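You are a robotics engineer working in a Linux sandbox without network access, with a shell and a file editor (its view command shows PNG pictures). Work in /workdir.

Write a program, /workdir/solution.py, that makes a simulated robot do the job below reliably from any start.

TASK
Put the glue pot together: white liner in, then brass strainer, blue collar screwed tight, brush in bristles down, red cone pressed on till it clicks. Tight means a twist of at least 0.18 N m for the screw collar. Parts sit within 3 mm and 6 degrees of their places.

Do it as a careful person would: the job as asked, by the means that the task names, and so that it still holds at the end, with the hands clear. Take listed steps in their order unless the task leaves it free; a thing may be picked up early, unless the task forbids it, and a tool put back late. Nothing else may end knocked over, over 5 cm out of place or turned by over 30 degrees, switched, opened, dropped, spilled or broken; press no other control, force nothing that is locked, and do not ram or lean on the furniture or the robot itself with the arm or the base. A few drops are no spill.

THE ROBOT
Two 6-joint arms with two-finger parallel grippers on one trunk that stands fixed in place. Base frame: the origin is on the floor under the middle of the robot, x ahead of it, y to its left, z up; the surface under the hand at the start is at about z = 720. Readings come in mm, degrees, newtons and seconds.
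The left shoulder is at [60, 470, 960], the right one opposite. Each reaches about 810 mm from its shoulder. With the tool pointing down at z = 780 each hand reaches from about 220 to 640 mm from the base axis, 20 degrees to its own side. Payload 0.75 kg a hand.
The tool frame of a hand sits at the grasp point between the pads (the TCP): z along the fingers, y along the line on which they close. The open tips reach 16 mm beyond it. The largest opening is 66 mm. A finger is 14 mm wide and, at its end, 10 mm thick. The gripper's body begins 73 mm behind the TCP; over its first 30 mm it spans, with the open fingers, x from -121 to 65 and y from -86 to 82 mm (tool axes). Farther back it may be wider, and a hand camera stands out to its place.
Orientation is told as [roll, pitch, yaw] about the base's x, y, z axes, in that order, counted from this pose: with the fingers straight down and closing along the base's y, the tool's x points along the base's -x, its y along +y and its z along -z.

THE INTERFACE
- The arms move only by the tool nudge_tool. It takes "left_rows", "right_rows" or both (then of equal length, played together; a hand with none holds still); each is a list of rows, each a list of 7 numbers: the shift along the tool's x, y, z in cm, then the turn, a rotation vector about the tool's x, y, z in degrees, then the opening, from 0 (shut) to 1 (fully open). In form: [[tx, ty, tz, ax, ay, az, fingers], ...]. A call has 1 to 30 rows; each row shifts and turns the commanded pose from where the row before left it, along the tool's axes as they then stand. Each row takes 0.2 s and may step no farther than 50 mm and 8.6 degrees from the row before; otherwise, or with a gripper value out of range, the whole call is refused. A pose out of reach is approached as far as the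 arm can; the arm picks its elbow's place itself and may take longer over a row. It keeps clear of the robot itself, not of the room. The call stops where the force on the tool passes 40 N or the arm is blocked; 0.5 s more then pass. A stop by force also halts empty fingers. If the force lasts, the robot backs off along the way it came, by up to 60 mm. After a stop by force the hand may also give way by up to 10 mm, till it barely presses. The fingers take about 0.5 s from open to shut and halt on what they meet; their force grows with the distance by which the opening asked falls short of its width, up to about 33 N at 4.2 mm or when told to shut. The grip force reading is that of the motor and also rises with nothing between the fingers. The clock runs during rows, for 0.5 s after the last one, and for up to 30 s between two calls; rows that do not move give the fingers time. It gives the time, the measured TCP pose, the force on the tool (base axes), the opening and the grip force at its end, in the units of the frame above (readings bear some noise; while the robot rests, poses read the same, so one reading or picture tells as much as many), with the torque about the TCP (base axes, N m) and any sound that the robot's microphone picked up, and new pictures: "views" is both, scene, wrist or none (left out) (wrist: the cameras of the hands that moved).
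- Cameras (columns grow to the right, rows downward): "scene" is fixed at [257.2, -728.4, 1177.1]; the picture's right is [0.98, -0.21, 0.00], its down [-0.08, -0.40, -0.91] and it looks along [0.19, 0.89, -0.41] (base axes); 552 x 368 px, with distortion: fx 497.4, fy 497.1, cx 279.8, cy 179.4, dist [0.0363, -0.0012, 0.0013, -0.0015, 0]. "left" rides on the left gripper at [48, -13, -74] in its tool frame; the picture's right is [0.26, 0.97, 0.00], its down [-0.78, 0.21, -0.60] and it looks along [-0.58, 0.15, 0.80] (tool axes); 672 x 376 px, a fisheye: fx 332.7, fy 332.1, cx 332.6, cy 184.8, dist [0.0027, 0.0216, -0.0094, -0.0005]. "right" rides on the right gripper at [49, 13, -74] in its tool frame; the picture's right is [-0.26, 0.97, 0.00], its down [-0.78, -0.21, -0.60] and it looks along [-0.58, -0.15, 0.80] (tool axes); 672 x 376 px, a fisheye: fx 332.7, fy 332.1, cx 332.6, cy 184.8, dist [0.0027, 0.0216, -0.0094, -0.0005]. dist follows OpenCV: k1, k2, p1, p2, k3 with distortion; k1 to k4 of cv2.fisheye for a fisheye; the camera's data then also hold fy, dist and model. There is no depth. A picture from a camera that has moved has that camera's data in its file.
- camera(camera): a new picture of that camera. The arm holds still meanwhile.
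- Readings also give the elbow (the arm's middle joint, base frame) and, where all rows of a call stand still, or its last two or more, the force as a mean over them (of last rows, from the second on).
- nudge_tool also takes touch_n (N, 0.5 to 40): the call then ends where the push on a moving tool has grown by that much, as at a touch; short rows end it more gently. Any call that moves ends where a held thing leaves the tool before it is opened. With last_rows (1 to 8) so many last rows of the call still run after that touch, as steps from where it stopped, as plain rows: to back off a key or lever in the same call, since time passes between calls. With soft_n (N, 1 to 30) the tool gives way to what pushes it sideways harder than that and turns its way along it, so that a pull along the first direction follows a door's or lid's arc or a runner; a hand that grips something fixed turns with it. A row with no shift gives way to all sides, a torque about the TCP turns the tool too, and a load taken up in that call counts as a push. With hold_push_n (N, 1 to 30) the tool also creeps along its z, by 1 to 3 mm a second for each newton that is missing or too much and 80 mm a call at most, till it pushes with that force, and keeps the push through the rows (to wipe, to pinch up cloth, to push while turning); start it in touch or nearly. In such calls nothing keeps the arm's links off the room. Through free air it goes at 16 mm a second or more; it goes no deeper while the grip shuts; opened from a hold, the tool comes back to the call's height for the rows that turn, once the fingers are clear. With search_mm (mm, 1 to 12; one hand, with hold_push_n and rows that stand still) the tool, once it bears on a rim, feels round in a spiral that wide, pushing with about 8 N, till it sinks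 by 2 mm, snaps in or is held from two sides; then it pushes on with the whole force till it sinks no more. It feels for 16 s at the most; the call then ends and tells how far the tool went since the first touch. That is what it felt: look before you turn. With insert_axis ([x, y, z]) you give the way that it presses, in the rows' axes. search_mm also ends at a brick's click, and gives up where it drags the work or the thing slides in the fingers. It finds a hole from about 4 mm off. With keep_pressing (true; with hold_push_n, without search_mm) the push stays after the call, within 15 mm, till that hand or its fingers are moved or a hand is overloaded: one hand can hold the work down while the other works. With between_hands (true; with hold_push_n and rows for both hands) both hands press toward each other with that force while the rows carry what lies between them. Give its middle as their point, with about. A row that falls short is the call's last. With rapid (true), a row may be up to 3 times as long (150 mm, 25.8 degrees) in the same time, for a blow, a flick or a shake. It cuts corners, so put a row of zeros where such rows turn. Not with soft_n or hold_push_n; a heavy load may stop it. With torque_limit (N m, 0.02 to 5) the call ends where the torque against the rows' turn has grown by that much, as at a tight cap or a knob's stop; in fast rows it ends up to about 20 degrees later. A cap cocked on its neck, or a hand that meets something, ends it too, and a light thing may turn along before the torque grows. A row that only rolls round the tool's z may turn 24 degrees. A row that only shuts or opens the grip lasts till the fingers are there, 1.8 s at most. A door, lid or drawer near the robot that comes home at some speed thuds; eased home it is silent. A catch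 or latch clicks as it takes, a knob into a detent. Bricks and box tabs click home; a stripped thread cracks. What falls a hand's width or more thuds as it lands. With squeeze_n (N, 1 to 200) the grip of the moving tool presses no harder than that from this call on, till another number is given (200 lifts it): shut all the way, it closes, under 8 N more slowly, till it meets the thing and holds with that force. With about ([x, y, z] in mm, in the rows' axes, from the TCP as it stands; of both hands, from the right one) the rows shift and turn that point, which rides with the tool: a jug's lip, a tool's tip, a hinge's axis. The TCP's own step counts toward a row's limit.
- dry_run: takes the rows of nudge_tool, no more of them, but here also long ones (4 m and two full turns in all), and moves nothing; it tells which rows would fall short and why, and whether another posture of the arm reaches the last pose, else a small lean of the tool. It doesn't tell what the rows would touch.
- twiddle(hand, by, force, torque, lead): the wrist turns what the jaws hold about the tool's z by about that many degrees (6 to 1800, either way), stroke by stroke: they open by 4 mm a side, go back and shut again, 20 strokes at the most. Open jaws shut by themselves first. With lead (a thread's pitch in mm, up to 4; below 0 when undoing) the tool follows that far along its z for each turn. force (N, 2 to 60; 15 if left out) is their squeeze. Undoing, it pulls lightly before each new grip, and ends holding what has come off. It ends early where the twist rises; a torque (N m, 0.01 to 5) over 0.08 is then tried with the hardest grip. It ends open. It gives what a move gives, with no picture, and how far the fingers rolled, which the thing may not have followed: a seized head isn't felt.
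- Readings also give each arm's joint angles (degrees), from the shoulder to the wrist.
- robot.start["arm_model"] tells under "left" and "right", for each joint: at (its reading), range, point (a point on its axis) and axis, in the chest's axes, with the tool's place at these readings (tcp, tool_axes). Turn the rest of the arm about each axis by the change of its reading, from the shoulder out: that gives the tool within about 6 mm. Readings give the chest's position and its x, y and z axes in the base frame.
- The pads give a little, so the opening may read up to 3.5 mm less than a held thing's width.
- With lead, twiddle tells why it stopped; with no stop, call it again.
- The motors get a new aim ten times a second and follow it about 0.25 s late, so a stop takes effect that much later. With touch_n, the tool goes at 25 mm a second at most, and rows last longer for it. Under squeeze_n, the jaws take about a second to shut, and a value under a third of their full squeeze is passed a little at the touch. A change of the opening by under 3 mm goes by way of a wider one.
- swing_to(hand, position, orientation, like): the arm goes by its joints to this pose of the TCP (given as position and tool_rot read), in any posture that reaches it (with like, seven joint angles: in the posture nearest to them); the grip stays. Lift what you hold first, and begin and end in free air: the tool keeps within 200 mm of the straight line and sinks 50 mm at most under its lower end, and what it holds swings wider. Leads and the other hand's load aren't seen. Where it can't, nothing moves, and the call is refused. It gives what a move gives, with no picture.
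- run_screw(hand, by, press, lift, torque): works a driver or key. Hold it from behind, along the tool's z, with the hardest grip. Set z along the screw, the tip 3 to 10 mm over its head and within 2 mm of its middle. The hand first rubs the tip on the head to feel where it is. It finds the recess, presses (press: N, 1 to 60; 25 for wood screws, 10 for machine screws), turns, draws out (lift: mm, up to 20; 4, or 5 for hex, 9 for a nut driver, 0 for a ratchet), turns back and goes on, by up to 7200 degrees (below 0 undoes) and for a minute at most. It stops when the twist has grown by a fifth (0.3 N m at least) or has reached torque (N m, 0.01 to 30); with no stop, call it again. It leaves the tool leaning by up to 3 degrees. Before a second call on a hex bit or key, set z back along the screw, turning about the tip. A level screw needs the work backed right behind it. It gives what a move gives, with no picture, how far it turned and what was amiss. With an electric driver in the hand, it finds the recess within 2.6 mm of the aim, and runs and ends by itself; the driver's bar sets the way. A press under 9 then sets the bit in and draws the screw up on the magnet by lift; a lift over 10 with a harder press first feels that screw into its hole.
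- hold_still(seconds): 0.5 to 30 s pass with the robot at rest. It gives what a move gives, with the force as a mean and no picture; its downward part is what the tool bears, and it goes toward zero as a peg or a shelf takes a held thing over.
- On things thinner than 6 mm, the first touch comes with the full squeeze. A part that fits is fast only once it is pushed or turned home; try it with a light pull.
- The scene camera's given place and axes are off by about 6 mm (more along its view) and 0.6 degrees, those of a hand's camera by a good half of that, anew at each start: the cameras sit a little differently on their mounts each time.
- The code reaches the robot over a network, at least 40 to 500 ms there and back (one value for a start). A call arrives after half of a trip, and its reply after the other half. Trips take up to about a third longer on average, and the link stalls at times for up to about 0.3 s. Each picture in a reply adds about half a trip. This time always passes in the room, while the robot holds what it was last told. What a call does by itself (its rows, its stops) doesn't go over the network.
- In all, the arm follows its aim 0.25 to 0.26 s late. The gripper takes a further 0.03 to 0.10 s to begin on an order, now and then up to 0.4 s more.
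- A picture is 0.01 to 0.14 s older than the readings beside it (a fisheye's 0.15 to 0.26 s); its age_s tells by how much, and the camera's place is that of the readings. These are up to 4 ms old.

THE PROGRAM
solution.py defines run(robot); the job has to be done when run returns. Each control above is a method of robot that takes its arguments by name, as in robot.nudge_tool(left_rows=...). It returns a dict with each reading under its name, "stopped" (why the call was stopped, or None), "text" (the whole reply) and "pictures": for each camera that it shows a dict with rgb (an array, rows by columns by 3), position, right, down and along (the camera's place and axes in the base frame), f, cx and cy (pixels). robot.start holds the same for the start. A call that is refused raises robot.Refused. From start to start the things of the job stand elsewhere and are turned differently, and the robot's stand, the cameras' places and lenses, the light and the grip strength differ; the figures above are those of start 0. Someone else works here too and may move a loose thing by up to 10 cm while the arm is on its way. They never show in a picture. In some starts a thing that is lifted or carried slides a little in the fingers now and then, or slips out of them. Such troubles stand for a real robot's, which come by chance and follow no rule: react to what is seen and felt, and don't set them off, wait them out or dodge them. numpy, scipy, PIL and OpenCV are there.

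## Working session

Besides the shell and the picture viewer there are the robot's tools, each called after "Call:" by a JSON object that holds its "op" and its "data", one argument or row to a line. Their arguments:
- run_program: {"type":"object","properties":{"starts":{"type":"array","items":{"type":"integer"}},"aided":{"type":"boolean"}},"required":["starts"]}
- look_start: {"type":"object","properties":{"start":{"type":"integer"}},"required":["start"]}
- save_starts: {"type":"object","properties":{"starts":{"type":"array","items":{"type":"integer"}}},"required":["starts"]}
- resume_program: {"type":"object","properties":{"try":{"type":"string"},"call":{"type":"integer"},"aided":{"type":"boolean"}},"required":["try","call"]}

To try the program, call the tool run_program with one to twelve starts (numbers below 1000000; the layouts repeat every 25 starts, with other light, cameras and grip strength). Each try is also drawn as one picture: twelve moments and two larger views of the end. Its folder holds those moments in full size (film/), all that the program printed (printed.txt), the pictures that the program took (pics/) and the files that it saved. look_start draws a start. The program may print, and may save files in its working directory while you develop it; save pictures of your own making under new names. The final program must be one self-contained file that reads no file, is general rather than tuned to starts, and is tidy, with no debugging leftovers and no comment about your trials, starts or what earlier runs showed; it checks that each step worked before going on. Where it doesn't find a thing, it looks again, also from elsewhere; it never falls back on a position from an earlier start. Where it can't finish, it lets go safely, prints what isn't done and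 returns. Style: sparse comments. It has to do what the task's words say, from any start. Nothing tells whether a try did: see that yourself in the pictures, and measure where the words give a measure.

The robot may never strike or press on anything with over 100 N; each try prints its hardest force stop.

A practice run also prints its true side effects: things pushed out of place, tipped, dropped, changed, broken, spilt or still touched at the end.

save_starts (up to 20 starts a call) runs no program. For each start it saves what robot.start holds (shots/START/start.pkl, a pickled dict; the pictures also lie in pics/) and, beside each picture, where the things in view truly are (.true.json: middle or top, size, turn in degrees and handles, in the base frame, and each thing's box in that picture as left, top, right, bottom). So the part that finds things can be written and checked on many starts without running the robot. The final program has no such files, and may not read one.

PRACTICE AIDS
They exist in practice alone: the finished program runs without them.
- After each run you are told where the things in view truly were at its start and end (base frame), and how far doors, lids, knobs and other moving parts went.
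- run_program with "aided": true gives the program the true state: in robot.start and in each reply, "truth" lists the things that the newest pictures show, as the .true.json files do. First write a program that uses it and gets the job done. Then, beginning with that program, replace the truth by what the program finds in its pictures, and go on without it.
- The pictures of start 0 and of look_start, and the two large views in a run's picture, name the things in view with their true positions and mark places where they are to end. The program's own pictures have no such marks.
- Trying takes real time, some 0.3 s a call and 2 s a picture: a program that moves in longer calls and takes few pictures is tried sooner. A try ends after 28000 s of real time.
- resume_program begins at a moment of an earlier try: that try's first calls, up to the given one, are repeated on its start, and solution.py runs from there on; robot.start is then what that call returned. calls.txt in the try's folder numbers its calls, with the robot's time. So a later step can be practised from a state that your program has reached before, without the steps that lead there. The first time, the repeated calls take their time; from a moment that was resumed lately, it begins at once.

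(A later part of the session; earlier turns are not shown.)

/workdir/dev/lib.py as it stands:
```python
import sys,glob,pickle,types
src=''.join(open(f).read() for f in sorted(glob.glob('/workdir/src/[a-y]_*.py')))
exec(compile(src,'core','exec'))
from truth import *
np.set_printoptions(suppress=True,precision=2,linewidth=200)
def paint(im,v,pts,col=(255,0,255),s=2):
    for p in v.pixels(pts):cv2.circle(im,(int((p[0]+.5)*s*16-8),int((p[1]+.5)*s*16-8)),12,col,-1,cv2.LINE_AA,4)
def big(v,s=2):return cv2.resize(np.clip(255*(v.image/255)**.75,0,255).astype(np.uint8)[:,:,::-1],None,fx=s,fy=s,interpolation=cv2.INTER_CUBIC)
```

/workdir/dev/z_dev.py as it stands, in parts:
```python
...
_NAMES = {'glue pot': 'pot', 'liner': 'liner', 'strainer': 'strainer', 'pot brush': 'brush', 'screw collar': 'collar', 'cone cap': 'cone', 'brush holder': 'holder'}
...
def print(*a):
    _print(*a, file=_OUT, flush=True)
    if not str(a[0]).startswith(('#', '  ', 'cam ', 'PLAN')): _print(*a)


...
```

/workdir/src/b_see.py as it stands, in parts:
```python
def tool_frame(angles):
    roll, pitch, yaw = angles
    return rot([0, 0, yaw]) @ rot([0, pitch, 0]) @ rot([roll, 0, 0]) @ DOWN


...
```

```bash
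cd /workdir && cat src/d_world.py
```

```text
class Node:
    """A pose that is reckoned from that of its carrier."""

    def __init__(self, block, carrier, base, frame):
        self.block, self.carrier, self.base, self.frame = block, carrier, base, frame


class World:
    """A Kalman filter for the errors of arms and cameras and for the poses of the things."""
    ARM_SPREAD = [1.5] * 6 + [0.01, 0.7, 0.7, 2, 2, 0.01]
    WANDER = np.array([0.6] * 3 + [0.15] * 3)
    SIZE = 36 + 6 * (4 + len(SHAPES))

    def __init__(self, arms, start):
        self.arms, self.nodes, self.seen, self.round = arms, {}, {}, 0
        self.blocks = {hand: slice(18 * k, 18 * k + 18) for k, hand in enumerate(HANDS)}
        self.errors, self.spread = np.zeros(36), np.zeros((self.SIZE, self.SIZE))
        self.put("table", None, TABLE * UP, np.eye(3), [0.01, 0.01, 3, 0.05, 0.05, 0.01])
        view = View("scene", start["pictures"]["scene"])
        self.put("scene camera", None, view.eye, view.axes, [7] * 3 + [0.7] * 3)
        for hand, arm in arms.items():
            self.spread[self.blocks[hand], self.blocks[hand]] = np.diag(np.r_[self.ARM_SPREAD, self.WANDER] ** 2)
            view = View(hand, start["pictures"][hand])
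            self.put(hand + " camera", hand, (view.eye - arm.position) @ arm.frame, arm.frame.T @ view.axes,
                     [4] * 3 + [0.4] * 3)

    def put(self, name, carrier, base, frame, sigmas):
        first = 36 + 6 * len(self.nodes)
        block = self.nodes[name].block if name in self.nodes else slice(first, first + 6)
        self.nodes[name] = Node(block, carrier, np.array(base, float), frame)
        self.spread[block], self.spread[:, block] = 0, 0
        self.loosen(name, sigmas)

    def loosen(self, name, sigmas):
        block = self.nodes[name].block
        self.spread[block, block] += np.diag(np.square(sigmas))

    def hand_over(self, name, carrier, sigmas):
        (base, frame, _), (origin, axes, _) = self.pose(name), self.pose(carrier)
        self.put(name, carrier, (base - origin) @ axes, axes.T @ frame, sigmas)

    def things(self):
        return [name for name in SHAPES if name in self.nodes]

    def held_by(self, hand):
        return next((name for name in self.things() if self.nodes[name].carrier == hand), None)

    def pose(self, name):
        """Position and axes, and how the filter's state shifts and turns them."""
        effect = np.zeros((6, self.SIZE))
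        if name is None:
            return np.zeros(3), np.eye(3), effect
        if name in HANDS:
            arm, (offset, flex, wander) = self.arms[name], self.errors[self.blocks[name]].reshape(3, 6)
            moments = arm.chain.weight_moments(arm.q)
            position, frame, jacobian = arm.chain.forward(arm.q + offset + flex * moments)
            effect[:, self.blocks[name]] = np.hstack([jacobian, jacobian * moments, np.eye(6)])
            return position + wander[:3], rot(wander[3:]) @ frame, effect
        node = self.nodes[name]
        origin, axes, effect = self.pose(node.carrier)
        effect = carried(axes @ node.base) @ effect
        effect[:, node.block] += turned(axes)
        return origin + axes @ node.base, axes @ node.frame, effect

    def relative(self, name, to):
        """Like pose, but as seen from another node and in its axes."""
        (base, frame, effect), (origin, axes, own) = self.pose(name), self.pose(to)
        return (base - origin) @ axes, axes.T @ frame, turned(axes.T) @ (effect - carried(base - origin) @ own)

    def doubt(self, name, to):
        effect = self.relative(name, to)[2]
        return effect @ self.spread @ effect.T

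    def offsets(self, hand):
        return self.errors[self.blocks[hand]][:6]

    def joints_for(self, hand, position, frame, near=None):
        """The joint readings at which the tool truly has this pose."""
        chain, (offset, flex, wander) = self.arms[hand].chain, self.errors[self.blocks[hand]].reshape(3, 6)
        near = chain.posture(position, frame) if near is None else near + offset
        q, miss = chain.inverse(position - wander[:3], rot(-wander[3:]) @ frame, near)
        if miss > 1:
            raise Trouble(f"the {hand} hand cannot reach that far")
        return q - offset - flex * chain.weight_moments(q - offset)

    def moved(self, hand, distance):
        block, keep = slice(self.blocks[hand].stop - 6, self.blocks[hand].stop), np.exp(-distance / 200 - 0.04 * min(distance, 1))
        self.errors[block] *= keep
        self.spread[block] *= keep
        self.spread[:, block] *= keep
        self.spread[block, block] += np.diag((1 - keep ** 2) * self.WANDER ** 2)
        if self.held_by(hand):
            self.loosen(self.held_by(hand), np.sqrt(min(distance, 100) / 100) * np.array([0.3, 0.1, 0.3, 0.3, 0.6, 0.3]))

    def fuse(self, observe):
        total = np.zeros(self.SIZE)
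        for _ in range(3):
            miss, effect, noise = observe()
            gain = np.linalg.solve(effect @ self.spread @ effect.T + noise, effect @ self.spread).T
            step = gain @ (miss + effect @ total) - total
            total += step
            self.errors += step[:36]
            for node in self.nodes.values():
                node.base, node.frame = node.base + step[node.block][:3], rot(step[node.block][3:]) @ node.frame
        keep = np.eye(self.SIZE) - gain @ effect
        self.spread = keep @ self.spread @ keep.T + gain @ noise @ gain.T

    def surprise(self, observe):
        miss, effect, noise = observe()
        return np.sqrt(miss @ np.linalg.solve(effect @ self.spread @ effect.T + noise, miss))

    def measure(self, sighting):
        """The sighting as a measurement of the thing's pose from the camera."""
        view, axes = sighting.view, turned(sighting.view.axes)
        base, axis = (sighting.base - view.eye) @ view.axes, sighting.frame[:, 2] @ view.axes
        noise = np.linalg.inv(axes.T @ sighting.information @ axes + 1e-4 * np.eye(6))
        rest = noise @ axes.T @ sighting.gradient
        noise = noise * 0.05 * (2 + sighting.count / 12) / sighting.match ** 2
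        noise[:3, :3] += np.outer(base, base) * 0.003 ** 2 + np.eye(3) * (0.1 ** 2 + 0.0006 ** 2 * base @ base)
        noise[3:, 3:] += np.eye(3) * 0.2 ** 2

        def observe():
            at, frame, effect = self.relative(sighting.name, view.camera + " camera")
            return np.r_[base - at, rotvec(turn_onto(frame[:, 2], axis))] + rest, effect, noise
        return observe

    def see_fingers(self, hand, views, opening):
        """Finds the camera's place on its hand from pictures of the empty fingers."""
        camera = self.nodes[hand + " camera"]
        for view in views:
            view.eye, view.axes = camera.base, camera.frame
        tips = (FINGER_TIP - camera.base - camera_shift(views, opening)) @ camera.frame

        def observe():
            at, _, effect = self.relative(hand, hand + " camera")
            lever = FINGER_TIP @ self.nodes[hand + " camera"].frame
            return tips - at - lever, (carried(lever) @ effect)[:3], np.diag([0.3, 0.4, 0.8]) ** 2
        self.fuse(observe)

    def aim_view(self, view):
        view.eye, view.axes, _ = self.pose(view.camera + " camera")
        view.hands = [(FINGERS if hand == view.camera else FINGERS + BODY, *self.pose(hand)[:2], arm.opening)
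                      for hand, arm in self.arms.items()]

    def sighting(self, view, name, base, frame):
        others = [(SHAPES[thing], *self.pose(thing)[:2]) for thing in self.things() if thing != name]
        return Sighting(view, name, base, frame, [o for o in others if may_hide(o[1], base, view.eye)])

    def track(self, view, name, slack=None):
        """Fits the thing near its expected pose; slack widens the search, in its carrier's axes."""
        base, frame, _ = self.pose(name)
        sighting, axes = self.sighting(view, name, base, frame), turned(view.axes)
        spread = axes @ self.doubt(name, view.camera + " camera") @ axes.T + np.diag([0.4] * 3 + [0.5] * 3) ** 2
        if slack is not None:
            axes = turned(self.pose(self.nodes[name].carrier)[1])
            spread = spread + axes @ np.diag(np.square(slack)) @ axes.T
        ray = unit(base - view.eye)
        across = np.linalg.svd(ray[None])[2][1:]
        reach = 3 * np.sqrt(np.linalg.eigvalsh(across @ spread[:3, :3] @ across.T)[-1])
        if reach / np.linalg.norm(base - view.eye) * view.focal[0] > 6:
            sighting.slide(across, reach)
        return sighting.fit(4 * spread)

    def search(self, view, name):
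        """Looks for the thing standing anywhere on the table."""
        found = []
        for place in candidates(view, name, self.pose("table")[0][2]):
            sighting = self.sighting(view, name, place, np.eye(3))
            sighting.slide(np.eye(3)[:2], 16)
            found.append(sighting.fit(np.diag([10, 10, 10, 3, 3, 1.0]) ** 2))
        return max((s for s in found if s.sure()), key=lambda s: s.match, default=None)

    def accept(self, sighting, slack):
        observe = self.measure(sighting)
        if self.surprise(observe) > 4.5:
            if not sighting.sure():
                return False
            self.loosen(sighting.name, slack)
        if self.surprise(observe) > 6:
            return False
        self.fuse(observe)
        self.seen[sighting.name] = self.round
        return True

    def notice(self, view, name, wanted):
        self.aim_view(view)
        carrier = self.nodes[name].carrier if name in self.nodes else None
        if carrier in HANDS:
            slack = [5, 0.5, 6, 2, 8, 2]
            sighting = self.track(view, name)
            if not sighting.sure() and carrier == view.camera:
                sighting = max(sighting, self.track(view, name, slack), key=lambda s: s.match)
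            return sighting.fair() and self.accept(sighting, slack)
        if carrier == "pot":
            sighting = self.track(view, name)
            return sighting.fair() and self.accept(sighting, [1, 1, 5, 2, 2, 0])
        slack = [40, 40, 0, 0, 0, 0]
        if carrier:
            sighting = self.track(view, name)
            if sighting.fair() and self.accept(sighting, slack):
                return True
            if not wanted and sighting.count < 40:
                return False
        sighting = self.search(view, name)
        if sighting and not carrier:
            self.put(name, "table", sighting.base * [1, 1, 0], np.eye(3), [80, 80, 0.1, 0.1, 0.1, 0.1])
        return bool(sighting) and self.accept(sighting, slack)

    def absorb(self, views, wanted=()):
        self.round += 1
        for name in self.things():
            if self.nodes[name].carrier == "table":
                self.loosen(name, [0.1, 0.1, 0, 0, 0, 0])
        for view in views:
            held = [name for name in map(self.held_by, HANDS) if name]
            for name in held + [name for name in SHAPES if name not in held]:
                self.notice(view, name, name in wanted)

    def shows(self, name):
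        return self.seen.get(name) == self.round
```

```bash
cd /workdir && cat src/e_rig.py src/f_job.py; cat dev/z_dev.py dev/z_x1.py build.sh
```

```text
def leaning(heading, tilt):
    """Tool axes with the fingers down, leant by tilt towards the heading."""
    return rot([0, 0, heading]) @ rot([0, -tilt, 0]) @ DOWN


def bearing(vector):
    return np.arctan2(vector[1], vector[0]) / RAD


def eased(count):
    return (1 - np.cos(np.pi * np.arange(1, count + 1) / count)) / 2


class Rig:
    """Moves the hands by their true poses and keeps the world up to date."""
    REACH = 592

    def __init__(self, robot):
        self.robot = robot
        self.arms = {hand: Arm(hand, robot.start) for hand in HANDS}
        self.world = World(self.arms, robot.start)
        self.report = ""

    def read(self, reply):
        for hand, arm in self.arms.items():
            position, frame = arm.position, arm.frame
            arm.read(reply)
            self.world.moved(hand, np.linalg.norm(np.r_[arm.position - position, 3 * rotvec(frame.T @ arm.frame)]))
        self.report = reply["text"]

    def pictures(self, *cameras):
        hands = [hand for hand in HANDS if hand in cameras]
        views = "wrist" if "scene" not in cameras else "both" if hands else "scene"
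        reply = self.robot.nudge_tool(views=views, **{hand + "_rows": self.arms[hand].rest(1) for hand in hands or HANDS})
        self.read(reply)
        return [View(camera, reply["pictures"][camera]) for camera in cameras]

    def look(self, *cameras, wanted=()):
        self.world.absorb(self.pictures(*cameras), wanted)

    def play(self, hand, rows, **options):
        """Plays the rows, and returns why they were cut short, if they were."""
        for first in range(0, len(rows), 30):
            reply = self.robot.nudge_tool(**{hand + "_rows": rows[first:first + 30]}, **options)
            self.read(reply)
            if reply["stopped"] or "out of reach" in reply["text"]:
                self.arms[hand].resume()
                return reply["stopped"] or "out of reach"
        return None

    def follow(self, hand, path, **options):
        arm = self.arms[hand]
        return self.play(hand, arm.follow(path) + arm.rest(1), **options)

    def grip(self, hand, opening, **options):
        arm = self.arms[hand]
        arm.grip = float(np.clip(opening / 66, 0, 1))
        self.play(hand, arm.rest(2), **options)

    def line(self, hand, start, end, pace, q):
        """Joint angles along the straight way between two poses."""
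        shift, turn = end[0] - start[0], rotvec(end[1] @ start[1].T)
        path = []
        for share in eased(1 + int(1.5 * np.linalg.norm(np.r_[shift, 5 * turn]) / pace)):
            frame = rot(share * turn) @ start[1]
            q = self.world.joints_for(hand, self.within_reach(hand, start[0] + share * shift, frame), frame, q)
            path.append(q)
        return path

    def within_reach(self, hand, position, frame):
        chain = self.arms[hand].chain
        out = position + frame @ chain.wrist - chain.shoulder
        excess = np.hypot(*out[:2]) - np.sqrt(max((self.REACH + 8) ** 2 - out[2] ** 2, 0))
        return position - max(excess, 0) * unit(out * [1, 1, 0])

    def shift(self, hand, position, frame, point=FINGER_TIP, pace=12, **options):
        """Goes straight to the pose; a short way is made exact for this point of the tool."""
        arm, start = self.arms[hand], self.world.pose(hand)[:2]
        path = self.line(hand, start, (position, frame), pace, arm.q)
        if np.linalg.norm(position - start[0]) < 35:
            path = arm.q + eased(len(path))[:, None] * arm.thrifty(path[-1] - arm.q, frame @ point)
        return self.follow(hand, path, **options)

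    def outline(self, hand, opening=None):
        """Points on the hand and on what it holds, in the tool frame."""
        points = hand_points(self.arms[hand].opening if opening is None else opening)
        held = self.world.held_by(hand)
        if held:
            node = self.world.nodes[held]
            points = np.vstack([points, SHAPES[held].hull @ node.frame.T + node.base])
        return points

    def obstacles(self, hand, spared=()):
        world = self.world
        return [(SHAPES[name], *world.pose(name)[:2]) for name in world.things()
                if name not in spared and world.nodes[name].carrier != hand]

    @staticmethod
    def clearance(points, obstacles):
        gap = 60.0
        for shape, base, frame in obstacles:
            near = points[np.abs(points - base).max(1) < 180]
            if len(near):
                gap = min(gap, shape.distance((near - base) @ frame).min())
        return gap

    def travel(self, hand, position, frame):
        """Goes up, across and down to the pose, no higher than it takes to stay clear of everything."""
        world, arm = self.world, self.arms[hand]
        start, points, obstacles = world.pose(hand)[:2], self.outline(hand), self.obstacles(hand)
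        origin, axes = world.pose(other(hand))[:2]
        neighbour = cKDTree(self.outline(other(hand)) @ axes.T + origin)

        def gap(q):
            at, axes, _ = arm.chain.forward(q + world.offsets(hand))
            placed = points @ axes.T + at
            return min(self.clearance(placed, obstacles), placed[:, 2].min() - TABLE + 10,
                       neighbour.query(placed[::5], distance_upper_bound=100)[0].min() - 15)

        best, margin = None, -np.inf
        for level in min(start[0][2], position[2]) + np.arange(0, 260, 20):
            above, beyond = ((np.r_[p[:2], max(p[2], level)], f) for p, f in (start, (position, frame)))
            rise = self.line(hand, start, above, 25, arm.q) if level > start[0][2] else [arm.q]
            top = world.joints_for(hand, self.within_reach(hand, *beyond), frame)
            sink = self.line(hand, beyond, (position, frame), 25, top) if level > position[2] else []
            count = 2 + int(np.abs((top - rise[-1]) * [1, 1, 1, 0.6, 0.6, 0.4]).max() / 2.5)
            across = list(rise[-1] + eased(count)[:, None] * (top - rise[-1]))
            least = min(map(gap, across[::2] + [top]))
            if least > margin:
                best, margin = rise + across + sink, least
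            if margin > 22:
                break
        if margin < 5:
            raise Trouble(f"there is no free way for the {hand} hand")
        stop = self.follow(hand, best)
        if stop:
            raise Trouble(stop)

    def strain(self, hand, position, frame, points, obstacles, rise):
        """How awkward a pose is that has to be left straight upwards; infinite if it is impossible."""
        chain = self.arms[hand].chain
        stretch = max(chain.stretch(position + height * UP, frame) for height in (0, rise))
        if stretch > self.REACH:
            return np.inf
        low, high = (chain.posture(position + height * UP, frame) for height in (0, rise))
        room = min(np.min([q - chain.limits[:, 0], chain.limits[:, 1] - q]) for q in (low, high))
        bend = min(abs(low[4]), abs(high[4]))
        if room < 6 or bend < 14 or low[4] * high[4] < 0 or np.abs(low - high).max() > 50:
            return np.inf
        placed = points @ frame.T + position
        gap = min(self.clearance(placed, obstacles), 4 * (placed[:, 2].min() - TABLE) + 2)
        if gap < 4:
            return np.inf
        return (0.25 * max(stretch - 550, 0) + 0.5 * max(28 - bend, 0) + 0.06 * max(28 - gap, 0) ** 2
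                + 0.08 * abs(low[3]) + 0.03 * abs(low[5]))


Part = namedtuple("Part", "hold width mouth release seat")
# Heights in mm: where the part is held, and those of its foot over the pot's as it enters, is let go and sits.
PARTS = {
    "liner": Part(hold=64, width=50.8, mouth=77, release=57, seat=16.8),
    "strainer": Part(hold=65, width=49.6, mouth=87, release=67, seat=26.2),
    "collar": Part(hold=18, width=59.2, mouth=96, release=78, seat=75.4),
    "brush": Part(hold=95, width=15.8, mouth=109, release=33, seat=30),
    "cone": Part(hold=15, width=42, mouth=144, release=108, seat=99),
}


def grasp_pose(name, base, frame, heading, tilt):
    axes = frame @ leaning(heading, tilt)
    return base + PARTS[name].hold * frame[:, 2] - axes @ FINGER_TIP, axes


def holding_pose(held, base, axis, near):
    """The tool pose closest to near that brings a held part's foot to base and its axis along axis."""
    axes = turn_onto(near @ held[1][:, 2], axis) @ near
    return base - axes @ held[0], axes


class Job:
    def __init__(self, robot):
        self.rig = Rig(robot)
        self.world = self.rig.world
        self.start = [View(camera, picture) for camera, picture in robot.start["pictures"].items()]

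    def survey(self):
        rig, world = self.rig, self.world
        world.absorb(sorted(self.start, key=lambda view: view.camera != "scene"))
        for hand in HANDS:
            side = np.sign(rig.arms[hand].chain.shoulder[1])
            views = [view for view in self.start if view.camera == hand]
            rig.travel(hand, np.array([330, 300 * side, 1050]), leaning(0, -35))
            views += rig.pictures(hand)
            rig.travel(hand, np.array([370, 200 * side, 990]), leaning(-40 * side, 0))
            views += rig.pictures(hand)
            world.absorb(views[-1:], SHAPES)
            world.see_fingers(hand, views, rig.arms[hand].opening)
            self.stand_by(hand)
            rig.look(hand, wanted=SHAPES)

    def stand_by(self, hand):
        """Takes the hand out of the way, with its camera on the pot."""
        side = np.sign(self.rig.arms[hand].chain.shoulder[1])
        pot = self.world.pose("pot")[0] if "pot" in self.world.nodes else np.array([450, 0, TABLE])
        position = np.array([360, side * max(370, side * pot[1] + 300), 990])
        towards = pot + 50 * UP - position
        tilt = np.clip(np.arctan2(np.hypot(*towards[:2]) + 60, 60 - towards[2]) / RAD - 38, 0, 25)
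        if np.linalg.norm(self.world.pose(hand)[0] - position) > 40:
            self.rig.travel(hand, position, leaning(bearing(towards), tilt))

    def best_grasp(self, name, hand, tilt):
        rig, (base, frame, _) = self.rig, self.world.pose(name)
        points, obstacles = hand_points(min(66, PARTS[name].width + 22)), rig.obstacles(hand, [name])
        frame = turn_onto(UP, frame[:, 2])
        return min((rig.strain(hand, *grasp_pose(name, base, frame, heading, tilt), points, obstacles, 70), heading)
                   for heading in range(-180, 180, 10))

    def best_delivery(self, name, hand, held):
        rig, part, pot = self.rig, PARTS[name], self.world.pose("pot")[0]
        points, obstacles = hand_points(min(66, part.width + 16)), rig.obstacles(hand, [name, "pot", *self.seated()])
        upright = turn_onto(DOWN @ held[1][:, 2], UP) @ DOWN
        frames = [rot([0, 0, heading]) @ upright for heading in range(-180, 180, 10)]
        costs = [rig.strain(hand, pot + part.seat * UP - frame @ held[0], frame, points, obstacles,
                            part.mouth + 25 - part.seat) for frame in frames]
        return min(costs), frames[np.argmin(costs)]

    def seated(self):
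        return [name for name in self.world.things() if self.world.nodes[name].carrier == "pot"]

    def plan(self, name):
        best = (np.inf,)
        for tilt, hand in product(range(0, 60, 5), HANDS):
            if tilt < best[0]:
                position, axes = grasp_pose(name, np.zeros(3), np.eye(3), 0, tilt)
                cost, heading = self.best_grasp(name, hand, tilt)
                cost += tilt + self.best_delivery(name, hand, (-position @ axes, axes.T))[0]
                best = min(best, (cost, hand, heading, tilt))
        if best[0] == np.inf:
            raise GiveUp(f"the {name} cannot be brought to the pot")
        return best[1:]

    def settle(self, hand, goal, point, tolerance, tries=5, **options):
        """Corrects the hand until this point of the tool is over its goal, and about as high."""
        for attempt in range(tries + 1):
            (position, frame), (at, axes, _) = goal(), self.world.pose(hand)
            miss = position + frame @ point - at - axes @ point
            lean = np.hypot(*rotvec(frame @ axes.T)[:2])
            if attempt == tries or (np.hypot(*miss[:2]) < tolerance and -2 < miss[2] < 3 and lean < tolerance):
                return np.hypot(*miss[:2])
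            stop = self.rig.shift(hand, position - np.clip(miss[2], 0, 3) * UP, frame, point, **options)
            if stop:
                raise Trouble(stop)

    def pick(self, name):
        rig, world, part = self.rig, self.world, PARTS[name]
        hand, heading, tilt = self.plan(name)
        self.stand_by(other(hand))
        planned = world.pose(name)[0]

        def goal(height):
            base, frame, _ = world.pose(name)
            position, axes = grasp_pose(name, base, turn_onto(UP, frame[:, 2]), heading, tilt)
            return position + height * UP, axes

        def check():
            rig.look(hand, wanted=[name])
            if not world.shows(name):
                rig.look(other(hand), "scene", wanted=[name])
            if not world.shows(name) or np.linalg.norm(world.pose(name)[0] - planned) > 15:
                raise Trouble(f"the {name} is not where it was")

        rig.arms[hand].grip = min(1, (part.width + 22) / 66)
        above = SHAPES[name].height - part.hold + 14
        position, axes = goal(above + 20)
        rig.travel(hand, rig.within_reach(hand, position - 70 * np.sin(tilt * RAD) * unit(axes[:, 2] * [1, 1, 0]), axes), axes)
        check()
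        self.settle(hand, lambda: goal(above), FINGER_TIP, 2)
        check()
        self.settle(hand, lambda: goal(above - 5), FINGER_TIP, 1)
        self.settle(hand, lambda: goal(0), FINGER_TIP, 1.2)
        rig.look(hand, wanted=[name])
        self.settle(hand, lambda: goal(0), FINGER_TIP, 0.8)
        rig.grip(hand, 0)
        world.hand_over(name, hand, [1.5, 0.5, 1.5, 1.5, 2, 1.5])
        rig.look(hand)
        position, axes, _ = world.pose(hand)
        rig.shift(hand, position + 25 * UP, axes)
        rig.look(hand)
        return hand

    def deliver(self, name, hand):
        rig, world, part = self.rig, self.world, PARTS[name]
        held = world.nodes[name]
        near = self.best_delivery(name, hand, (held.base, held.frame))[1]

        def goal(height):
            base, frame, _ = world.pose("pot")
            return holding_pose((held.base, held.frame), base + height * frame[:, 2], frame[:, 2], near)

        rig.travel(hand, *goal(part.mouth + 25))
        rig.look(hand, other(hand), wanted=["pot"])
        self.settle(hand, lambda: goal(part.mouth + 12), held.base, 1.5)
        self.settle(hand, lambda: goal(part.mouth + 5), held.base, 0.7)
        rig.look(hand, other(hand), wanted=["pot"])
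        self.settle(hand, lambda: goal(part.mouth + 4), held.base, 0.7)
        rig.shift(hand, *goal(part.mouth - 8), held.base, pace=4, touch_n=10)
        self.settle(hand, lambda: goal(part.release), held.base, 2, 1, pace=5, touch_n=10)
        rig.look(other(hand), wanted=["pot"])
        rig.grip(hand, part.width + 16)
        world.put(name, "pot", part.seat * UP, np.eye(3), [0.4, 0.4, 1 if name != "collar" else 3, 0.5, 0.5, 0.1])
        position, axes, _ = world.pose(hand)
        rig.shift(hand, position + 30 * UP, axes)
        rig.look(other(hand), "scene", wanted=["pot"])


def run(robot):
    job = Job(robot)
    job.survey()
    for name in ("liner", "strainer", "collar"):
        job.deliver(name, job.pick(name))


# ---- development wrapper ----
import pickle, time, traceback, os, sys
cv2.setNumThreads(1)
np.set_printoptions(suppress=True, precision=1, linewidth=220)
_NAMES = {'glue pot': 'pot', 'liner': 'liner', 'strainer': 'strainer', 'pot brush': 'brush', 'screw collar': 'collar', 'cone cap': 'cone', 'brush holder': 'holder'}
_LOG = []
_T = {}
_OUT = open('debug.txt', 'w')
_print = print


def print(*a):
    _print(*a, file=_OUT, flush=True)
    if not str(a[0]).startswith(('#', '  ', 'cam ', 'PLAN')): _print(*a)


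class _P(pickle.Pickler):
    def persistent_id(s, o):
        if isinstance(o, type) and globals().get(o.__name__) is o: return o.__name__
        if isinstance(o, _Spy): return 'ROBOT'


def _save(job):
    start, job.start = job.start, None
    _P(open(f'state{len(_LOG) - 1}.pkl', 'wb')).dump(job)
    job.start = start
    print('  STATE', len(_LOG) - 1)


def _load(path, robot):
    class U(pickle.Unpickler):
        def persistent_load(s, k): return robot if k == 'ROBOT' else globals()[k]
    return U(open(path, 'rb')).load()


def _strip(r):
    r = dict(r)
    r['pictures'] = {c: {k: v for k, v in p.items() if k != 'rgb'} for c, p in (r.get('pictures') or {}).items()}
    return r


class _Spy:
    def __init__(s, robot):
        s.robot, s.start, s.Refused, s.n = robot, robot.start, robot.Refused, 0
        _LOG.append(('start', {}, _strip(robot.start)))

    def __getattr__(s, m):
        def call(**kw):
            r = getattr(s.robot, m)(**kw)
            s.n += 1
            _LOG.append((m, kw, _strip(r)))
            for t in r.get('truth') or []:
                if t['name'] in _NAMES: _T[_NAMES[t['name']]] = (s.n, t)
            extra = [l for l in r['text'].split('\n') if not l.startswith(('left_', 'right_', 'chest', 'time')) and 'joints allow' not in l and 'camera' not in l]
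            if 'views' not in kw:
                h = kw.get('hand') or ('left' if 'left_rows' in kw else 'right')
                opts = {k: v for k, v in kw.items() if not k.endswith('_rows') and k != 'hand'}
                print(f"#{s.n} t{r['time']} {m[:5]} {h[0]} n{len(kw.get(h + '_rows', []))} {opts or ''} p{np.array(r[h + '_position'])} F{np.array(r[h + '_wrist_force'])} Tz{r[h + '_wrist_torque'][2]} op{r[h + '_opening']}/{r[h + '_finger_force']} {extra or ''}")
            elif extra: print(f'#{s.n}', extra)
            return r
        return call


def _wrap(cls, name, before=None, after=None):
    f = getattr(cls, name)

    def g(self, *a, **k):
        if before: before(self, *a, **k)
        out = f(self, *a, **k)
        if after: after(self, out, *a, **k)
        return out
    setattr(cls, name, g)


_S = []
_wrap(World, 'accept', before=lambda w, s, slack: _S.append(f"{s.view.camera[0]}:{s.name[:3]}({s.count},{s.match:.2f},{w.surprise(w.measure(s)):.1f})"))


def _after_absorb(w, out, views, wanted=()):
    print('    see', f'#{len(_LOG) - 1}', ' '.join(_S)); _S.clear()
    line = []
    for n in w.things():
        node = w.nodes[n]
        b, f, _ = w.pose(n)
        if node.carrier != 'table' or n == 'pot' or n in wanted and len(wanted) < 3:
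            t = ''
            if n in _T and _T[n][0] == len(_LOG) - 1:
                tt = _T[n][1]; t = f" T{(np.array(tt['centre']) - b - f[:, 2] * SHAPES[n].height / 2)}t{tt['tilt']}y{tt['yaw']:.0f}"
            rel = ''
            if node.carrier in HANDS:
                rel = f" in{node.base}{node.frame[:, 2] / RAD}"
                if 'pot' in w.nodes and np.linalg.norm(b[:2] - w.pose('pot')[0][:2]) < 30: rel += f" pot{b - w.pose('pot')[0]}"
            if node.carrier == 'pot': rel = f" at{node.base}"
            line.append(f"{n[:3]}{'*' if w.shows(n) else '?'}{b}{f[:2, 2] / RAD}{rel}{t}")
    print('       ', ' | '.join(line))


_wrap(World, 'absorb', after=_after_absorb)
_wrap(World, 'see_fingers', before=lambda w, h, *a: print('cam before', w.nodes[h + ' camera'].base), after=lambda w, o, h, *a: print('cam after', w.nodes[h + ' camera'].base))
_wrap(Job, 'plan', after=lambda j, out, n, *a: print('PLAN', n, out))
_wrap(Job, 'settle', after=lambda j, out, *a, **k: print(f'    settled {out:.2f}'))
_wrap(Job, 'deliver', after=lambda j, *a, **k: _save(j))
_run = run


def run(robot):
    t0 = time.time()
    spy = _Spy(robot)
    try:
        globals().get('_experiment', _run)(spy)
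    except Exception:
        print(traceback.format_exc())
    print('real', round(time.time() - t0), 'cpu', round(time.process_time()), 'calls', spy.n)
    pickle.dump(_LOG, open('log.pkl', 'wb'))


def _truth(rig, *cams):
    rig.pictures(*cams)
    print('  truth', [(n, t['centre'], t['yaw'], t['tilt']) for n, (k, t) in _T.items() if n in ('pot', 'collar', 'cone', 'brush') and k == len(_LOG) - 1])


def _experiment(robot):
    job = Job(robot); rig, world = job.rig, job.world
    job.survey()
    for name in ("liner", "strainer", "collar"):
        job.deliver(name, job.pick(name))
    pot = world.pose('pot')[0]
    hand = 'left' if pot[1] > 0 else 'right'
    job.stand_by(other(hand))
    heading = bearing(pot - rig.arms[hand].chain.shoulder)
    goal = lambda h: grasp_pose('collar', world.pose('collar')[0] + h * UP, np.eye(3), heading, 0)
    rig.arms[hand].grip = 1
    rig.travel(hand, *goal(45)); rig.look(hand, other(hand))
    job.settle(hand, lambda: goal(25), FINGER_TIP, 1); job.settle(hand, lambda: goal(0), FINGER_TIP, 0.8)
    rig.look(hand); _save(job)
    for i in range(6):
        r = robot.twiddle(hand=hand, by=180, force=25, torque=0.22, lead=2); rig.read(r)
        _truth(rig, other(hand))
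#!/bin/bash
cd /workdir
cat src/[a-y]_*.py > solution.py
for f in "$@"; do cat dev/$f.py >> solution.py; done
python -m py_compile solution.py
```

```bash
cd /workdir && tail -42 runs/010_start0/debug.txt | cut -c1-330; echo; tail -32 runs/010_start1/debug.txt | cut -c1-330
```

```text
    see #28 l:lin(399,0.78,0.9)
        pot?[454.1 -90.2 719.1][-0. -0.] T[ 2.9 -0.8  1.4]t0y-86 | lin*[522.6 186.4 719.5][-0.2  0. ] in[41.  -0.1 63.8][-32.7   0.2 -47. ] T[ 4.5 -1.4  1.3]t0y-6
#29 t73.9 nudge l n5  p[522.8 173.7 817.2] F[-8.7  8.2  1.3] Tz-0.07 op49.4/33.0 
    see #30 l:lin(397,0.78,0.2)
        pot?[454.1 -90.2 719.1][-0. -0.] T[ 2.9 -0.8  1.4]t0y-86 | lin*[520.9 185.6 738.5][ 0.6 -0.2] in[41.1 -0.1 63.8][-32.7   0.2 -47. ] T[ 4.8 -1.5  1.3]t1y-2
#31 t82.4 nudge l n30  p[464.7 -53.9 902.9] F[-9.2 11.4 -0.6] Tz0.01 op49.4/32.8 
#32 t84.6 nudge l n8  p[448.7 -94.9 897.5] F[ 1.9 -1.9  2.3] Tz0.01 op49.4/33.4 
    see #33 l:lin(397,0.77,0.2) l:col(188,0.87,1.8) l:hol(168,0.91,1.5) r:lin(106,0.88,1.2) r:pot(230,0.84,1.8) r:str(38,0.76,0.7) r:col(157,0.89,1.4) r:bru(64,0.86,2.4) r:con(58,1.00,1.0) r:hol(87,0.93,0.9)
        pot*[453.8 -89.8 718.9][-0.  0.] T[ 3.2 -1.2  1.6]t0y-86 | lin*[453.3 -90.9 820.2][-0.1 -0.5] in[40.8 -0.1 64.2][-32.7   0.2 -47. ] pot[ -0.5  -1.  101.3] T[ 2.8 -0.9  0.6]t1y-116
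#34 t88.3 nudge l n4  p[448.8 -92.4 880.8] F[ 2.5 -3.3  2.1] Tz-0.03 op49.4/33.2 
#35 t89.4 nudge l n2  p[448.9 -92.5 879.8] F[-8.4 10.8 -0.2] Tz-0.04 op49.4/33.2 
#36 t90.5 nudge l n2  p[449.  -93.5 880.3] F[-6.7  9.2  0.4] Tz-0.02 op49.4/32.9 
#37 t91.5 nudge l n2  p[450.  -93.9 880.4] F[-0.6  0.1  1.6] Tz0.03 op49.4/33.7 
#38 t92.8 nudge l n3  p[448.4 -91.5 876.1] F[-2.8  3.8  0. ] Tz0.05 op49.4/32.8 
    settled 2.69
#39 t94.1 nudge l n3  p[448.7 -94.2 876.8] F[ 4.2 -4.3  1.5] Tz0.01 op49.4/32.4 
#40 t95.2 nudge l n2  p[448.8 -93.4 875.8] F[ 3.4 -4.3  0.8] Tz0.0 op49.4/32.1 
    settled 0.27
    see #41 l:lin(398,0.75,0.3) l:col(213,0.89,1.0) l:hol(190,0.91,1.0) r:lin(101,0.81,1.6) r:pot(216,0.83,1.4) r:str(35,0.80,0.7) r:col(157,0.89,1.5) r:bru(64,0.86,2.0) r:con(58,0.99,1.2) r:hol(87,0.94,1.3)
        pot*[453.9 -89.7 718.9][-0.  0.] T[ 3.1 -1.3  1.6]t0y-86 | lin*[454.2 -90.  798.8][-0.2  0.1] in[40.7 -0.1 64.3][-32.7   0.2 -47. ] pot[ 0.3 -0.3 79.8] T[ 3.  -0.1  1. ]t0y-116
    settled 0.48
#42 t99.2 nudge l n6 {'touch_n': 10} p[450.  -93.8 872.7] F[ 2.  -2.2  3.3] Tz0.0 op49.4/32.7 
#43 t100.8 nudge l n8 {'touch_n': 10} p[450.  -95.2 871. ] F[ 3.8 -7.3  2.6] Tz-0.05 op49.4/33.4 ["stopped in row 5 (left hand): the force on the tool changed by as much as was asked; the commanded pose now lies on the row's line, as far along as the tool got"]
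Traceback (most recent call last):
  File "solution.py", line 1270, in run
    globals().get('_experiment', _run)(spy)
    ~~~~~~~~~~~~~~~~~~~~~~~~~~~~~~~~~~^^^^^
  File "solution.py", line 1286, in _experiment
    job.deliver(name, job.pick(name))
    ~~~~~~~~~~~^^^^^^^^^^^^^^^^^^^^^^
  File "solution.py", line 1229, in g
    out = f(self, *a, **k)
  File "solution.py", line 1145, in deliver
    self.settle(hand, lambda: goal(part.release), held.base, 2, 1, pace=5, touch_n=10)
    ~~~~~~~~~~~^^^^^^^^^^^^^^^^^^^^^^^^^^^^^^^^^^^^^^^^^^^^^^^^^^^^^^^^^^^^^^^^^^^^^^^
  File "solution.py", line 1229, in g
    out = f(self, *a, **k)
  File "solution.py", line 1090, in settle
    raise Trouble(stop)
<run_path>.Trouble: stopped in row 5 (left hand): the force on the tool changed by as much as was asked; the commanded pose now lies on the row's line, as far along as the tool got

real 153 cpu 24 calls 43

#39 t90.1 nudge l n3  p[355.8  32.  876.6] F[ 1.8 -2.2 -2.7] Tz0.0 op49.8/26.4 
#40 t91.3 nudge l n2  p[355.9  31.6 877.1] F[ 1.5 -2.6 -2.2] Tz0.0 op49.8/26.0 
    settled 0.76
    see #41 l:lin(425,0.67,0.5) l:pot(266,0.76,1.1) l:str(40,0.85,0.8) l:col(108,0.78,2.9) l:con(65,0.93,1.2) l:hol(49,1.00,0.6) r:lin(90,0.81,1.6) r:pot(171,0.76,1.9) r:str(74,0.70,0.9) r:col(118,0.81,0.9) r:bru(81,0.82,1.2) r:con(59,0.98,2.1) r:hol(78,0.89,1.2)
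        pot*[354.7  36.  720.5][-0.  0.] T[ 4.3 -1.  -0. ]t0y-81 | lin*[354.3  35.3 804. ][-1.1  1. ] in[ 2.4  0.5 69.5][ -0.   -0.3 -57.3] pot[-0.4 -0.7 83.4] T[ 4.3 -2.  -0.1]t1y-27
#42 t94.7 nudge l n2  p[356.4  32.  878. ] F[ 0.  -0.4 -1.8] Tz-0.01 op49.8/25.8 
#43 t96.1 nudge l n3  p[355.9  31.6 878.4] F[ 3.6 -3.6 -1.7] Tz0.01 op49.8/25.8 
#44 t97.5 nudge l n3  p[355.8  31.5 878.4] F[ 5.9 -7.5 -0.9] Tz-0.02 op49.8/26.6 
#45 t98.9 nudge l n3  p[355.7  31.5 878.5] F[ 5.1 -6.7 -0.4] Tz-0.01 op49.8/26.0 
#46 t100.1 nudge l n2  p[355.9  31.2 878.5] F[ 5.8 -7.5 -0.7] Tz-0.03 op49.8/26.2 
    settled 1.16
#47 t102.6 nudge l n10 {'touch_n': 10} p[355.6  32.8 868.7] F[ 5.4 -7.   1.8] Tz0.01 op49.8/26.4 ["stopped in row 5 (left hand): the force on the tool changed by as much as was asked; the commanded pose now lies on the row's line, as far along as the tool got"]
#48 t104.5 nudge l n8 {'touch_n': 10} p[356.1  32.  863.3] F[ 3.9 -5.6 -1.9] Tz-0.02 op49.8/26.0 ["stopped in row 6 (left hand): the force on the tool changed by as much as was asked; the commanded pose now lies on the row's line, as far along as the tool got"]
Traceback (most recent call last):
  File "solution.py", line 1270, in run
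    globals().get('_experiment', _run)(spy)
    ~~~~~~~~~~~~~~~~~~~~~~~~~~~~~~~~~~^^^^^
  File "solution.py", line 1286, in _experiment
    job.deliver(name, job.pick(name))
    ~~~~~~~~~~~^^^^^^^^^^^^^^^^^^^^^^
  File "solution.py", line 1229, in g
    out = f(self, *a, **k)
  File "solution.py", line 1145, in deliver
    self.settle(hand, lambda: goal(part.release), held.base, 2, 1, pace=5, touch_n=10)
    ~~~~~~~~~~~^^^^^^^^^^^^^^^^^^^^^^^^^^^^^^^^^^^^^^^^^^^^^^^^^^^^^^^^^^^^^^^^^^^^^^^
  File "solution.py", line 1229, in g
    out = f(self, *a, **k)
  File "solution.py", line 1090, in settle
    raise Trouble(stop)
<run_path>.Trouble: stopped in row 6 (left hand): the force on the tool changed by as much as was asked; the commanded pose now lies on the row's line, as far along as the tool got

real 151 cpu 20 calls 48
```

```bash
cd /workdir && cat dev/lag.py; head -50 runs/010_start0/calls.txt | tail -14 | cut -c1-200; tail -22 runs/010_start14/debug.txt | head -12 | cut -c1-330; grep -h "hold_push\|search" runs/*/calls.txt | cut -c1-200 | head
```

```text
from lib import *
def lags(run):
    L=pickle.load(open(f'../runs/{run}/log.pkl','rb'));st=L[0][2]
    arms={h:Arm(h,st) for h in HANDS};cmd={h:(a.position.copy(),a.frame.copy(),a.q.copy()) for h,a in arms.items()};out=[]
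    for n,(m,kw,r) in enumerate(L):
        if not n or m!='nudge_tool':continue
        for h,a in arms.items():
            q0=a.q;a.read(r);rows=kw.get(h+'_rows')
            if not rows:continue
            p,R,q=cmd[h];qs=[q]
            for row in rows:
                p=p+R@np.array(row[:3])*10;R=R@rot(row[3:6]);q=a.chain.inverse(p,R,q)[0];qs.append(q)
            cmd[h]=(p,R,q)
            out.append(dict(n=n,h=h,q0=q0,q=a.q,qs=np.array(qs),stop=r['stopped'],F=r[h+'_wrist_force'],chain=a.chain,kw=kw))
    return out
if __name__=='__main__':
  for e in lags(sys.argv[1]):
    if e['h']==sys.argv[2] and int(sys.argv[3])<=e['n']<=int(sys.argv[4]):
        J=e['chain'].forward(e['q'])[2]
        print(f"{e['n']:3d}",'dc',e['qs'][-1]-e['qs'][0],'dq',e['q']-e['q0'],'lag',e['qs'][-1]-e['q'],'STOP' if e['stop'] else '')
30 74.8 s nudge_tool
31 82.4 s nudge_tool
32 84.6 s nudge_tool
33 85.5 s nudge_tool
34 88.3 s nudge_tool
35 89.4 s nudge_tool
36 90.5 s nudge_tool
37 91.5 s nudge_tool
38 92.8 s nudge_tool
39 94.1 s nudge_tool
40 95.2 s nudge_tool
41 96.0 s nudge_tool
42 99.2 s nudge_tool
43 100.8 s nudge_tool
    settled 0.40
#107 t204.9 nudge r n7 {'touch_n': 10} p[360.6  84.3 837.8] F[2.2 6.  3.4] Tz0.01 op58.4/32.1 
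#108 t206.7 nudge r n6 {'touch_n': 10} p[360.4  82.6 833.6] F[ -7.  -12.1  -0.6] Tz0.01 op58.4/31.9 ["stopped in row 5 (right hand): the force on the tool changed by as much as was asked; the commanded pose now lies on the row's line, as far along as the tool got"]
Traceback (most recent call last):
  File "solution.py", line 1270, in run
    globals().get('_experiment', _run)(spy)
    ~~~~~~~~~~~~~~~~~~~~~~~~~~~~~~~~~~^^^^^
  File "solution.py", line 1286, in _experiment
    job.deliver(name, job.pick(name))
    ~~~~~~~~~~~^^^^^^^^^^^^^^^^^^^^^^
  File "solution.py", line 1229, in g
    out = f(self, *a, **k)
```

```bash
cd /workdir && OMP_NUM_THREADS=1 python dev/lag.py 010_start0 left 33 43; OMP_NUM_THREADS=1 python dev/lag.py 010_start1 left 36 48
```

```text
Traceback (most recent call last):
  File "/workdir/dev/lag.py", line 17, in <module>
    for e in lags(sys.argv[1]):
             ~~~~^^^^^^^^^^^^^
  File "/workdir/dev/lag.py", line 3, in lags
    L=pickle.load(open(f'../runs/{run}/log.pkl','rb'));st=L[0][2]
                  ~~~~^^^^^^^^^^^^^^^^^^^^^^^^^^^^^^^
FileNotFoundError: [Errno 2] No such file or directory: '../runs/010_start0/log.pkl'
Traceback (most recent call last):
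  File "/workdir/dev/lag.py", line 17, in <module>
    for e in lags(sys.argv[1]):
             ~~~~^^^^^^^^^^^^^
  File "/workdir/dev/lag.py", line 3, in lags
    L=pickle.load(open(f'../runs/{run}/log.pkl','rb'));st=L[0][2]
                  ~~~~^^^^^^^^^^^^^^^^^^^^^^^^^^^^^^^
FileNotFoundError: [Errno 2] No such file or directory: '../runs/010_start1/log.pkl'
```

```bash
cd /workdir/dev && OMP_NUM_THREADS=1 python lag.py 010_start0 left 31 43; OMP_NUM_THREADS=1 python lag.py 010_start1 left 33 48
```

```text
 31 dc [   8.75   -2.42  -15.03   33.31  -20.55 -100.1 ] dq [  8.6   -2.7  -14.41  32.3  -19.88 -99.16] lag [ 0.12  0.5  -0.31  0.41 -0.7  -0.62] 
 32 dc [  1.62   1.56   1.3    6.38  -8.73 -17.74] dq [  1.61   1.93  -0.33   6.38  -8.39 -18.02] lag [ 0.13  0.14  1.32  0.41 -1.04 -0.33] 
 33 dc [0. 0. 0. 0. 0. 0.] dq [ 0.   -0.03  0.13  0.   -0.1  -0.  ] lag [ 0.12  0.16  1.19  0.41 -0.94 -0.33] 
 34 dc [-0.48 -0.01  2.54  0.37 -2.85  0.01] dq [-0.2   0.17  2.85  0.41 -3.09 -0.1 ] lag [-0.16 -0.02  0.88  0.38 -0.69 -0.23] 
 35 dc [-0.    0.   -0.    0.11 -0.27  0.  ] dq [-0.01  0.25 -0.37  0.04  0.33  0.04] lag [-0.15 -0.27  1.26  0.45 -1.29 -0.27] 
 36 dc [ 0.    0.    0.    0.1  -0.32  0.  ] dq [-0.08 -0.03  0.11  0.62 -0.44 -0.42] lag [-0.07 -0.24  1.14 -0.07 -1.16  0.15] 
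 37 dc [ 0.   0.  -0.  -0.   0.  -0.8] dq [ 0.01  0.01  0.09 -0.29 -0.45 -0.42] lag [-0.08 -0.25  1.05  0.22 -0.72 -0.22] 
 38 dc [-0.   -0.    0.    0.17  0.77 -0.  ] dq [-0.03 -0.02  0.56  0.12  0.28 -0.07] lag [-0.05 -0.23  0.5   0.27 -0.22 -0.15] 
 39 dc [ 0.    0.12  0.    0.21 -1.13  0.  ] dq [ 0.05  0.04  0.15  0.32 -1.06 -0.09] lag [-0.1  -0.14  0.35  0.15 -0.29 -0.06] 
 40 dc [-0.06 -0.    0.19 -0.   -0.   -0.32] dq [-0.02 -0.06  0.27 -0.11 -0.13 -0.11] lag [-0.14 -0.09  0.27  0.26 -0.17 -0.28] 
 41 dc [0. 0. 0. 0. 0. 0.] dq [-0.    0.05 -0.09 -0.08  0.13 -0.03] lag [-0.14 -0.13  0.35  0.34 -0.3  -0.25] 
 42 dc [ 0.    0.74  0.63  0.08 -1.19  0.  ] dq [-0.03  0.22  0.3  -0.02 -0.93 -0.01] lag [-0.1   0.38  0.68  0.44 -0.56 -0.24] 
 43 dc [ 0.    1.36  1.03  0.26 -1.8   0.  ] dq [-0.01  0.26 -0.06  0.44 -0.47 -0.25] lag [-0.09  1.48  1.77  0.27 -1.89  0.02] STOP
 33 dc [-0.57  0.    0.13 -0.01 -0.    0.  ] dq [-0.51 -0.09  0.14  0.1   0.25 -0.02] lag [-0.01 -1.92  0.2   0.4  -0.43 -0.12] 
 34 dc [ 0.53 -0.    0.11  0.01 -0.36 -0.  ] dq [ 0.32  0.03 -0.13 -0.   -0.21  0.01] lag [ 0.2  -1.95  0.44  0.41 -0.59 -0.13] 
 35 dc [-0.43  0.    0.2  -0.01 -0.13  0.  ] dq [ 0.01 -0.05  0.6   0.01 -0.65 -0.05] lag [-0.24 -1.9   0.04  0.39 -0.06 -0.08] 
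 36 dc [-0.12  0.    0.93  0.   -1.2   1.44] dq [-0.13 -0.09  0.25 -0.04 -0.54  1.04] lag [-0.24 -1.81  0.73  0.43 -0.72  0.32] 
 37 dc [ 0.    0.01  0.8   0.   -0.76  0.39] dq [-0.09 -0.02  1.29  0.11 -1.32  0.47] lag [-0.14 -1.78  0.24  0.32 -0.16  0.24] 
 38 dc [ 0.38 -0.   -0.    0.01 -0.09 -0.  ] dq [ 0.1  -0.07  0.06 -0.02 -0.03  0.41] lag [ 0.14 -1.72  0.17  0.34 -0.23 -0.17] 
 39 dc [-0.   -0.    0.    0.   -0.12 -0.  ] dq [ 0.02 -0.06  0.04 -0.   -0.07  0.01] lag [ 0.12 -1.66  0.14  0.35 -0.28 -0.18] 
 40 dc [-0.   -0.   -0.    0.   -0.07 -0.  ] dq [ 0.02  0.05 -0.19 -0.    0.14  0.03] lag [ 0.11 -1.71  0.33  0.35 -0.48 -0.21] 
 41 dc [0. 0. 0. 0. 0. 0.] dq [ 0.01 -0.   -0.06 -0.    0.06  0.01] lag [ 0.1  -1.71  0.38  0.35 -0.54 -0.22] 
 42 dc [-0.   -0.    0.   -0.11 -0.   -0.  ] dq [ 0.   -0.13  0.11 -0.22 -0.07  0.07] lag [ 0.1  -1.58  0.28  0.46 -0.47 -0.28] 
 43 dc [ 0.04 -0.   -0.    0.   -0.   -0.  ] dq [ 0.07 -0.02 -0.05 -0.01  0.06  0.08] lag [ 0.07 -1.56  0.32  0.47 -0.52 -0.36] 
 44 dc [ 0.    0.    0.13  0.   -0.13 -0.  ] dq [ 0.01  0.01 -0.02  0.    0.02 -0.09] lag [ 0.06 -1.57  0.47  0.46 -0.67 -0.27] 
 45 dc [ 0.    0.    0.11  0.   -0.1  -0.  ] dq [ 0.01 -0.09  0.15 -0.   -0.16 -0.  ] lag [ 0.05 -1.48  0.44  0.46 -0.61 -0.27] 
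 46 dc [ 0.    0.    0.1  -0.08 -0.07 -0.  ] dq [ 0.   0.  -0.  -0.  -0.1 -0. ] lag [ 0.04 -1.48  0.54  0.39 -0.58 -0.27] 
 47 dc [-0.37  4.61 -1.77 -0.01 -0.    0.01] dq [-0.05  0.69  0.69 -0.04 -0.86 -0.2 ] lag [-0.28  2.45 -1.92  0.42  0.28 -0.06] STOP
 48 dc [ 0.02  2.78 -1.61 -0.    0.05  0.01] dq [-0.    0.92 -0.61  0.02  0.19  0.  ] lag [-0.25  4.3  -2.92  0.4   0.14 -0.05] STOP
```

```bash
cd /workdir && cat > dev/z_x2.py <<'EOF'


def _tr(r):
    print('truth', [(_NAMES[t['name']], t['centre'], t['yaw'], t['tilt']) for t in r.get('truth') or [] if _NAMES.get(t['name']) in ('pot', 'liner')])


def _experiment(robot):
    st = robot.start
    print(list(st))
    hand = 'left'
    R = tool_frame(st[hand + '_tool_rot'])
    axis = [0.571, 0, 0.821] if st['left_position'][0] > 400 else [0, 0, 1]
    still = [[0, 0, 0, 0, 0, 0, 0]]
    r = robot.nudge_tool(left_rows=still, views='scene'); _tr(r)
    r = robot.nudge_tool(left_rows=still * 10, hold_push_n=6, search_mm=4, insert_axis=axis, views='scene'); _tr(r); print(r['text'])
    r = robot.nudge_tool(left_rows=[[0, 0, 0, 0, 0, 0, 1]] * 5, right_rows=[[0, 0, 0, 0, 0, 0, 1]] * 5, views='both'); _tr(r)
EOF
./build.sh z_dev z_x2
```

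```text
(no output)
```

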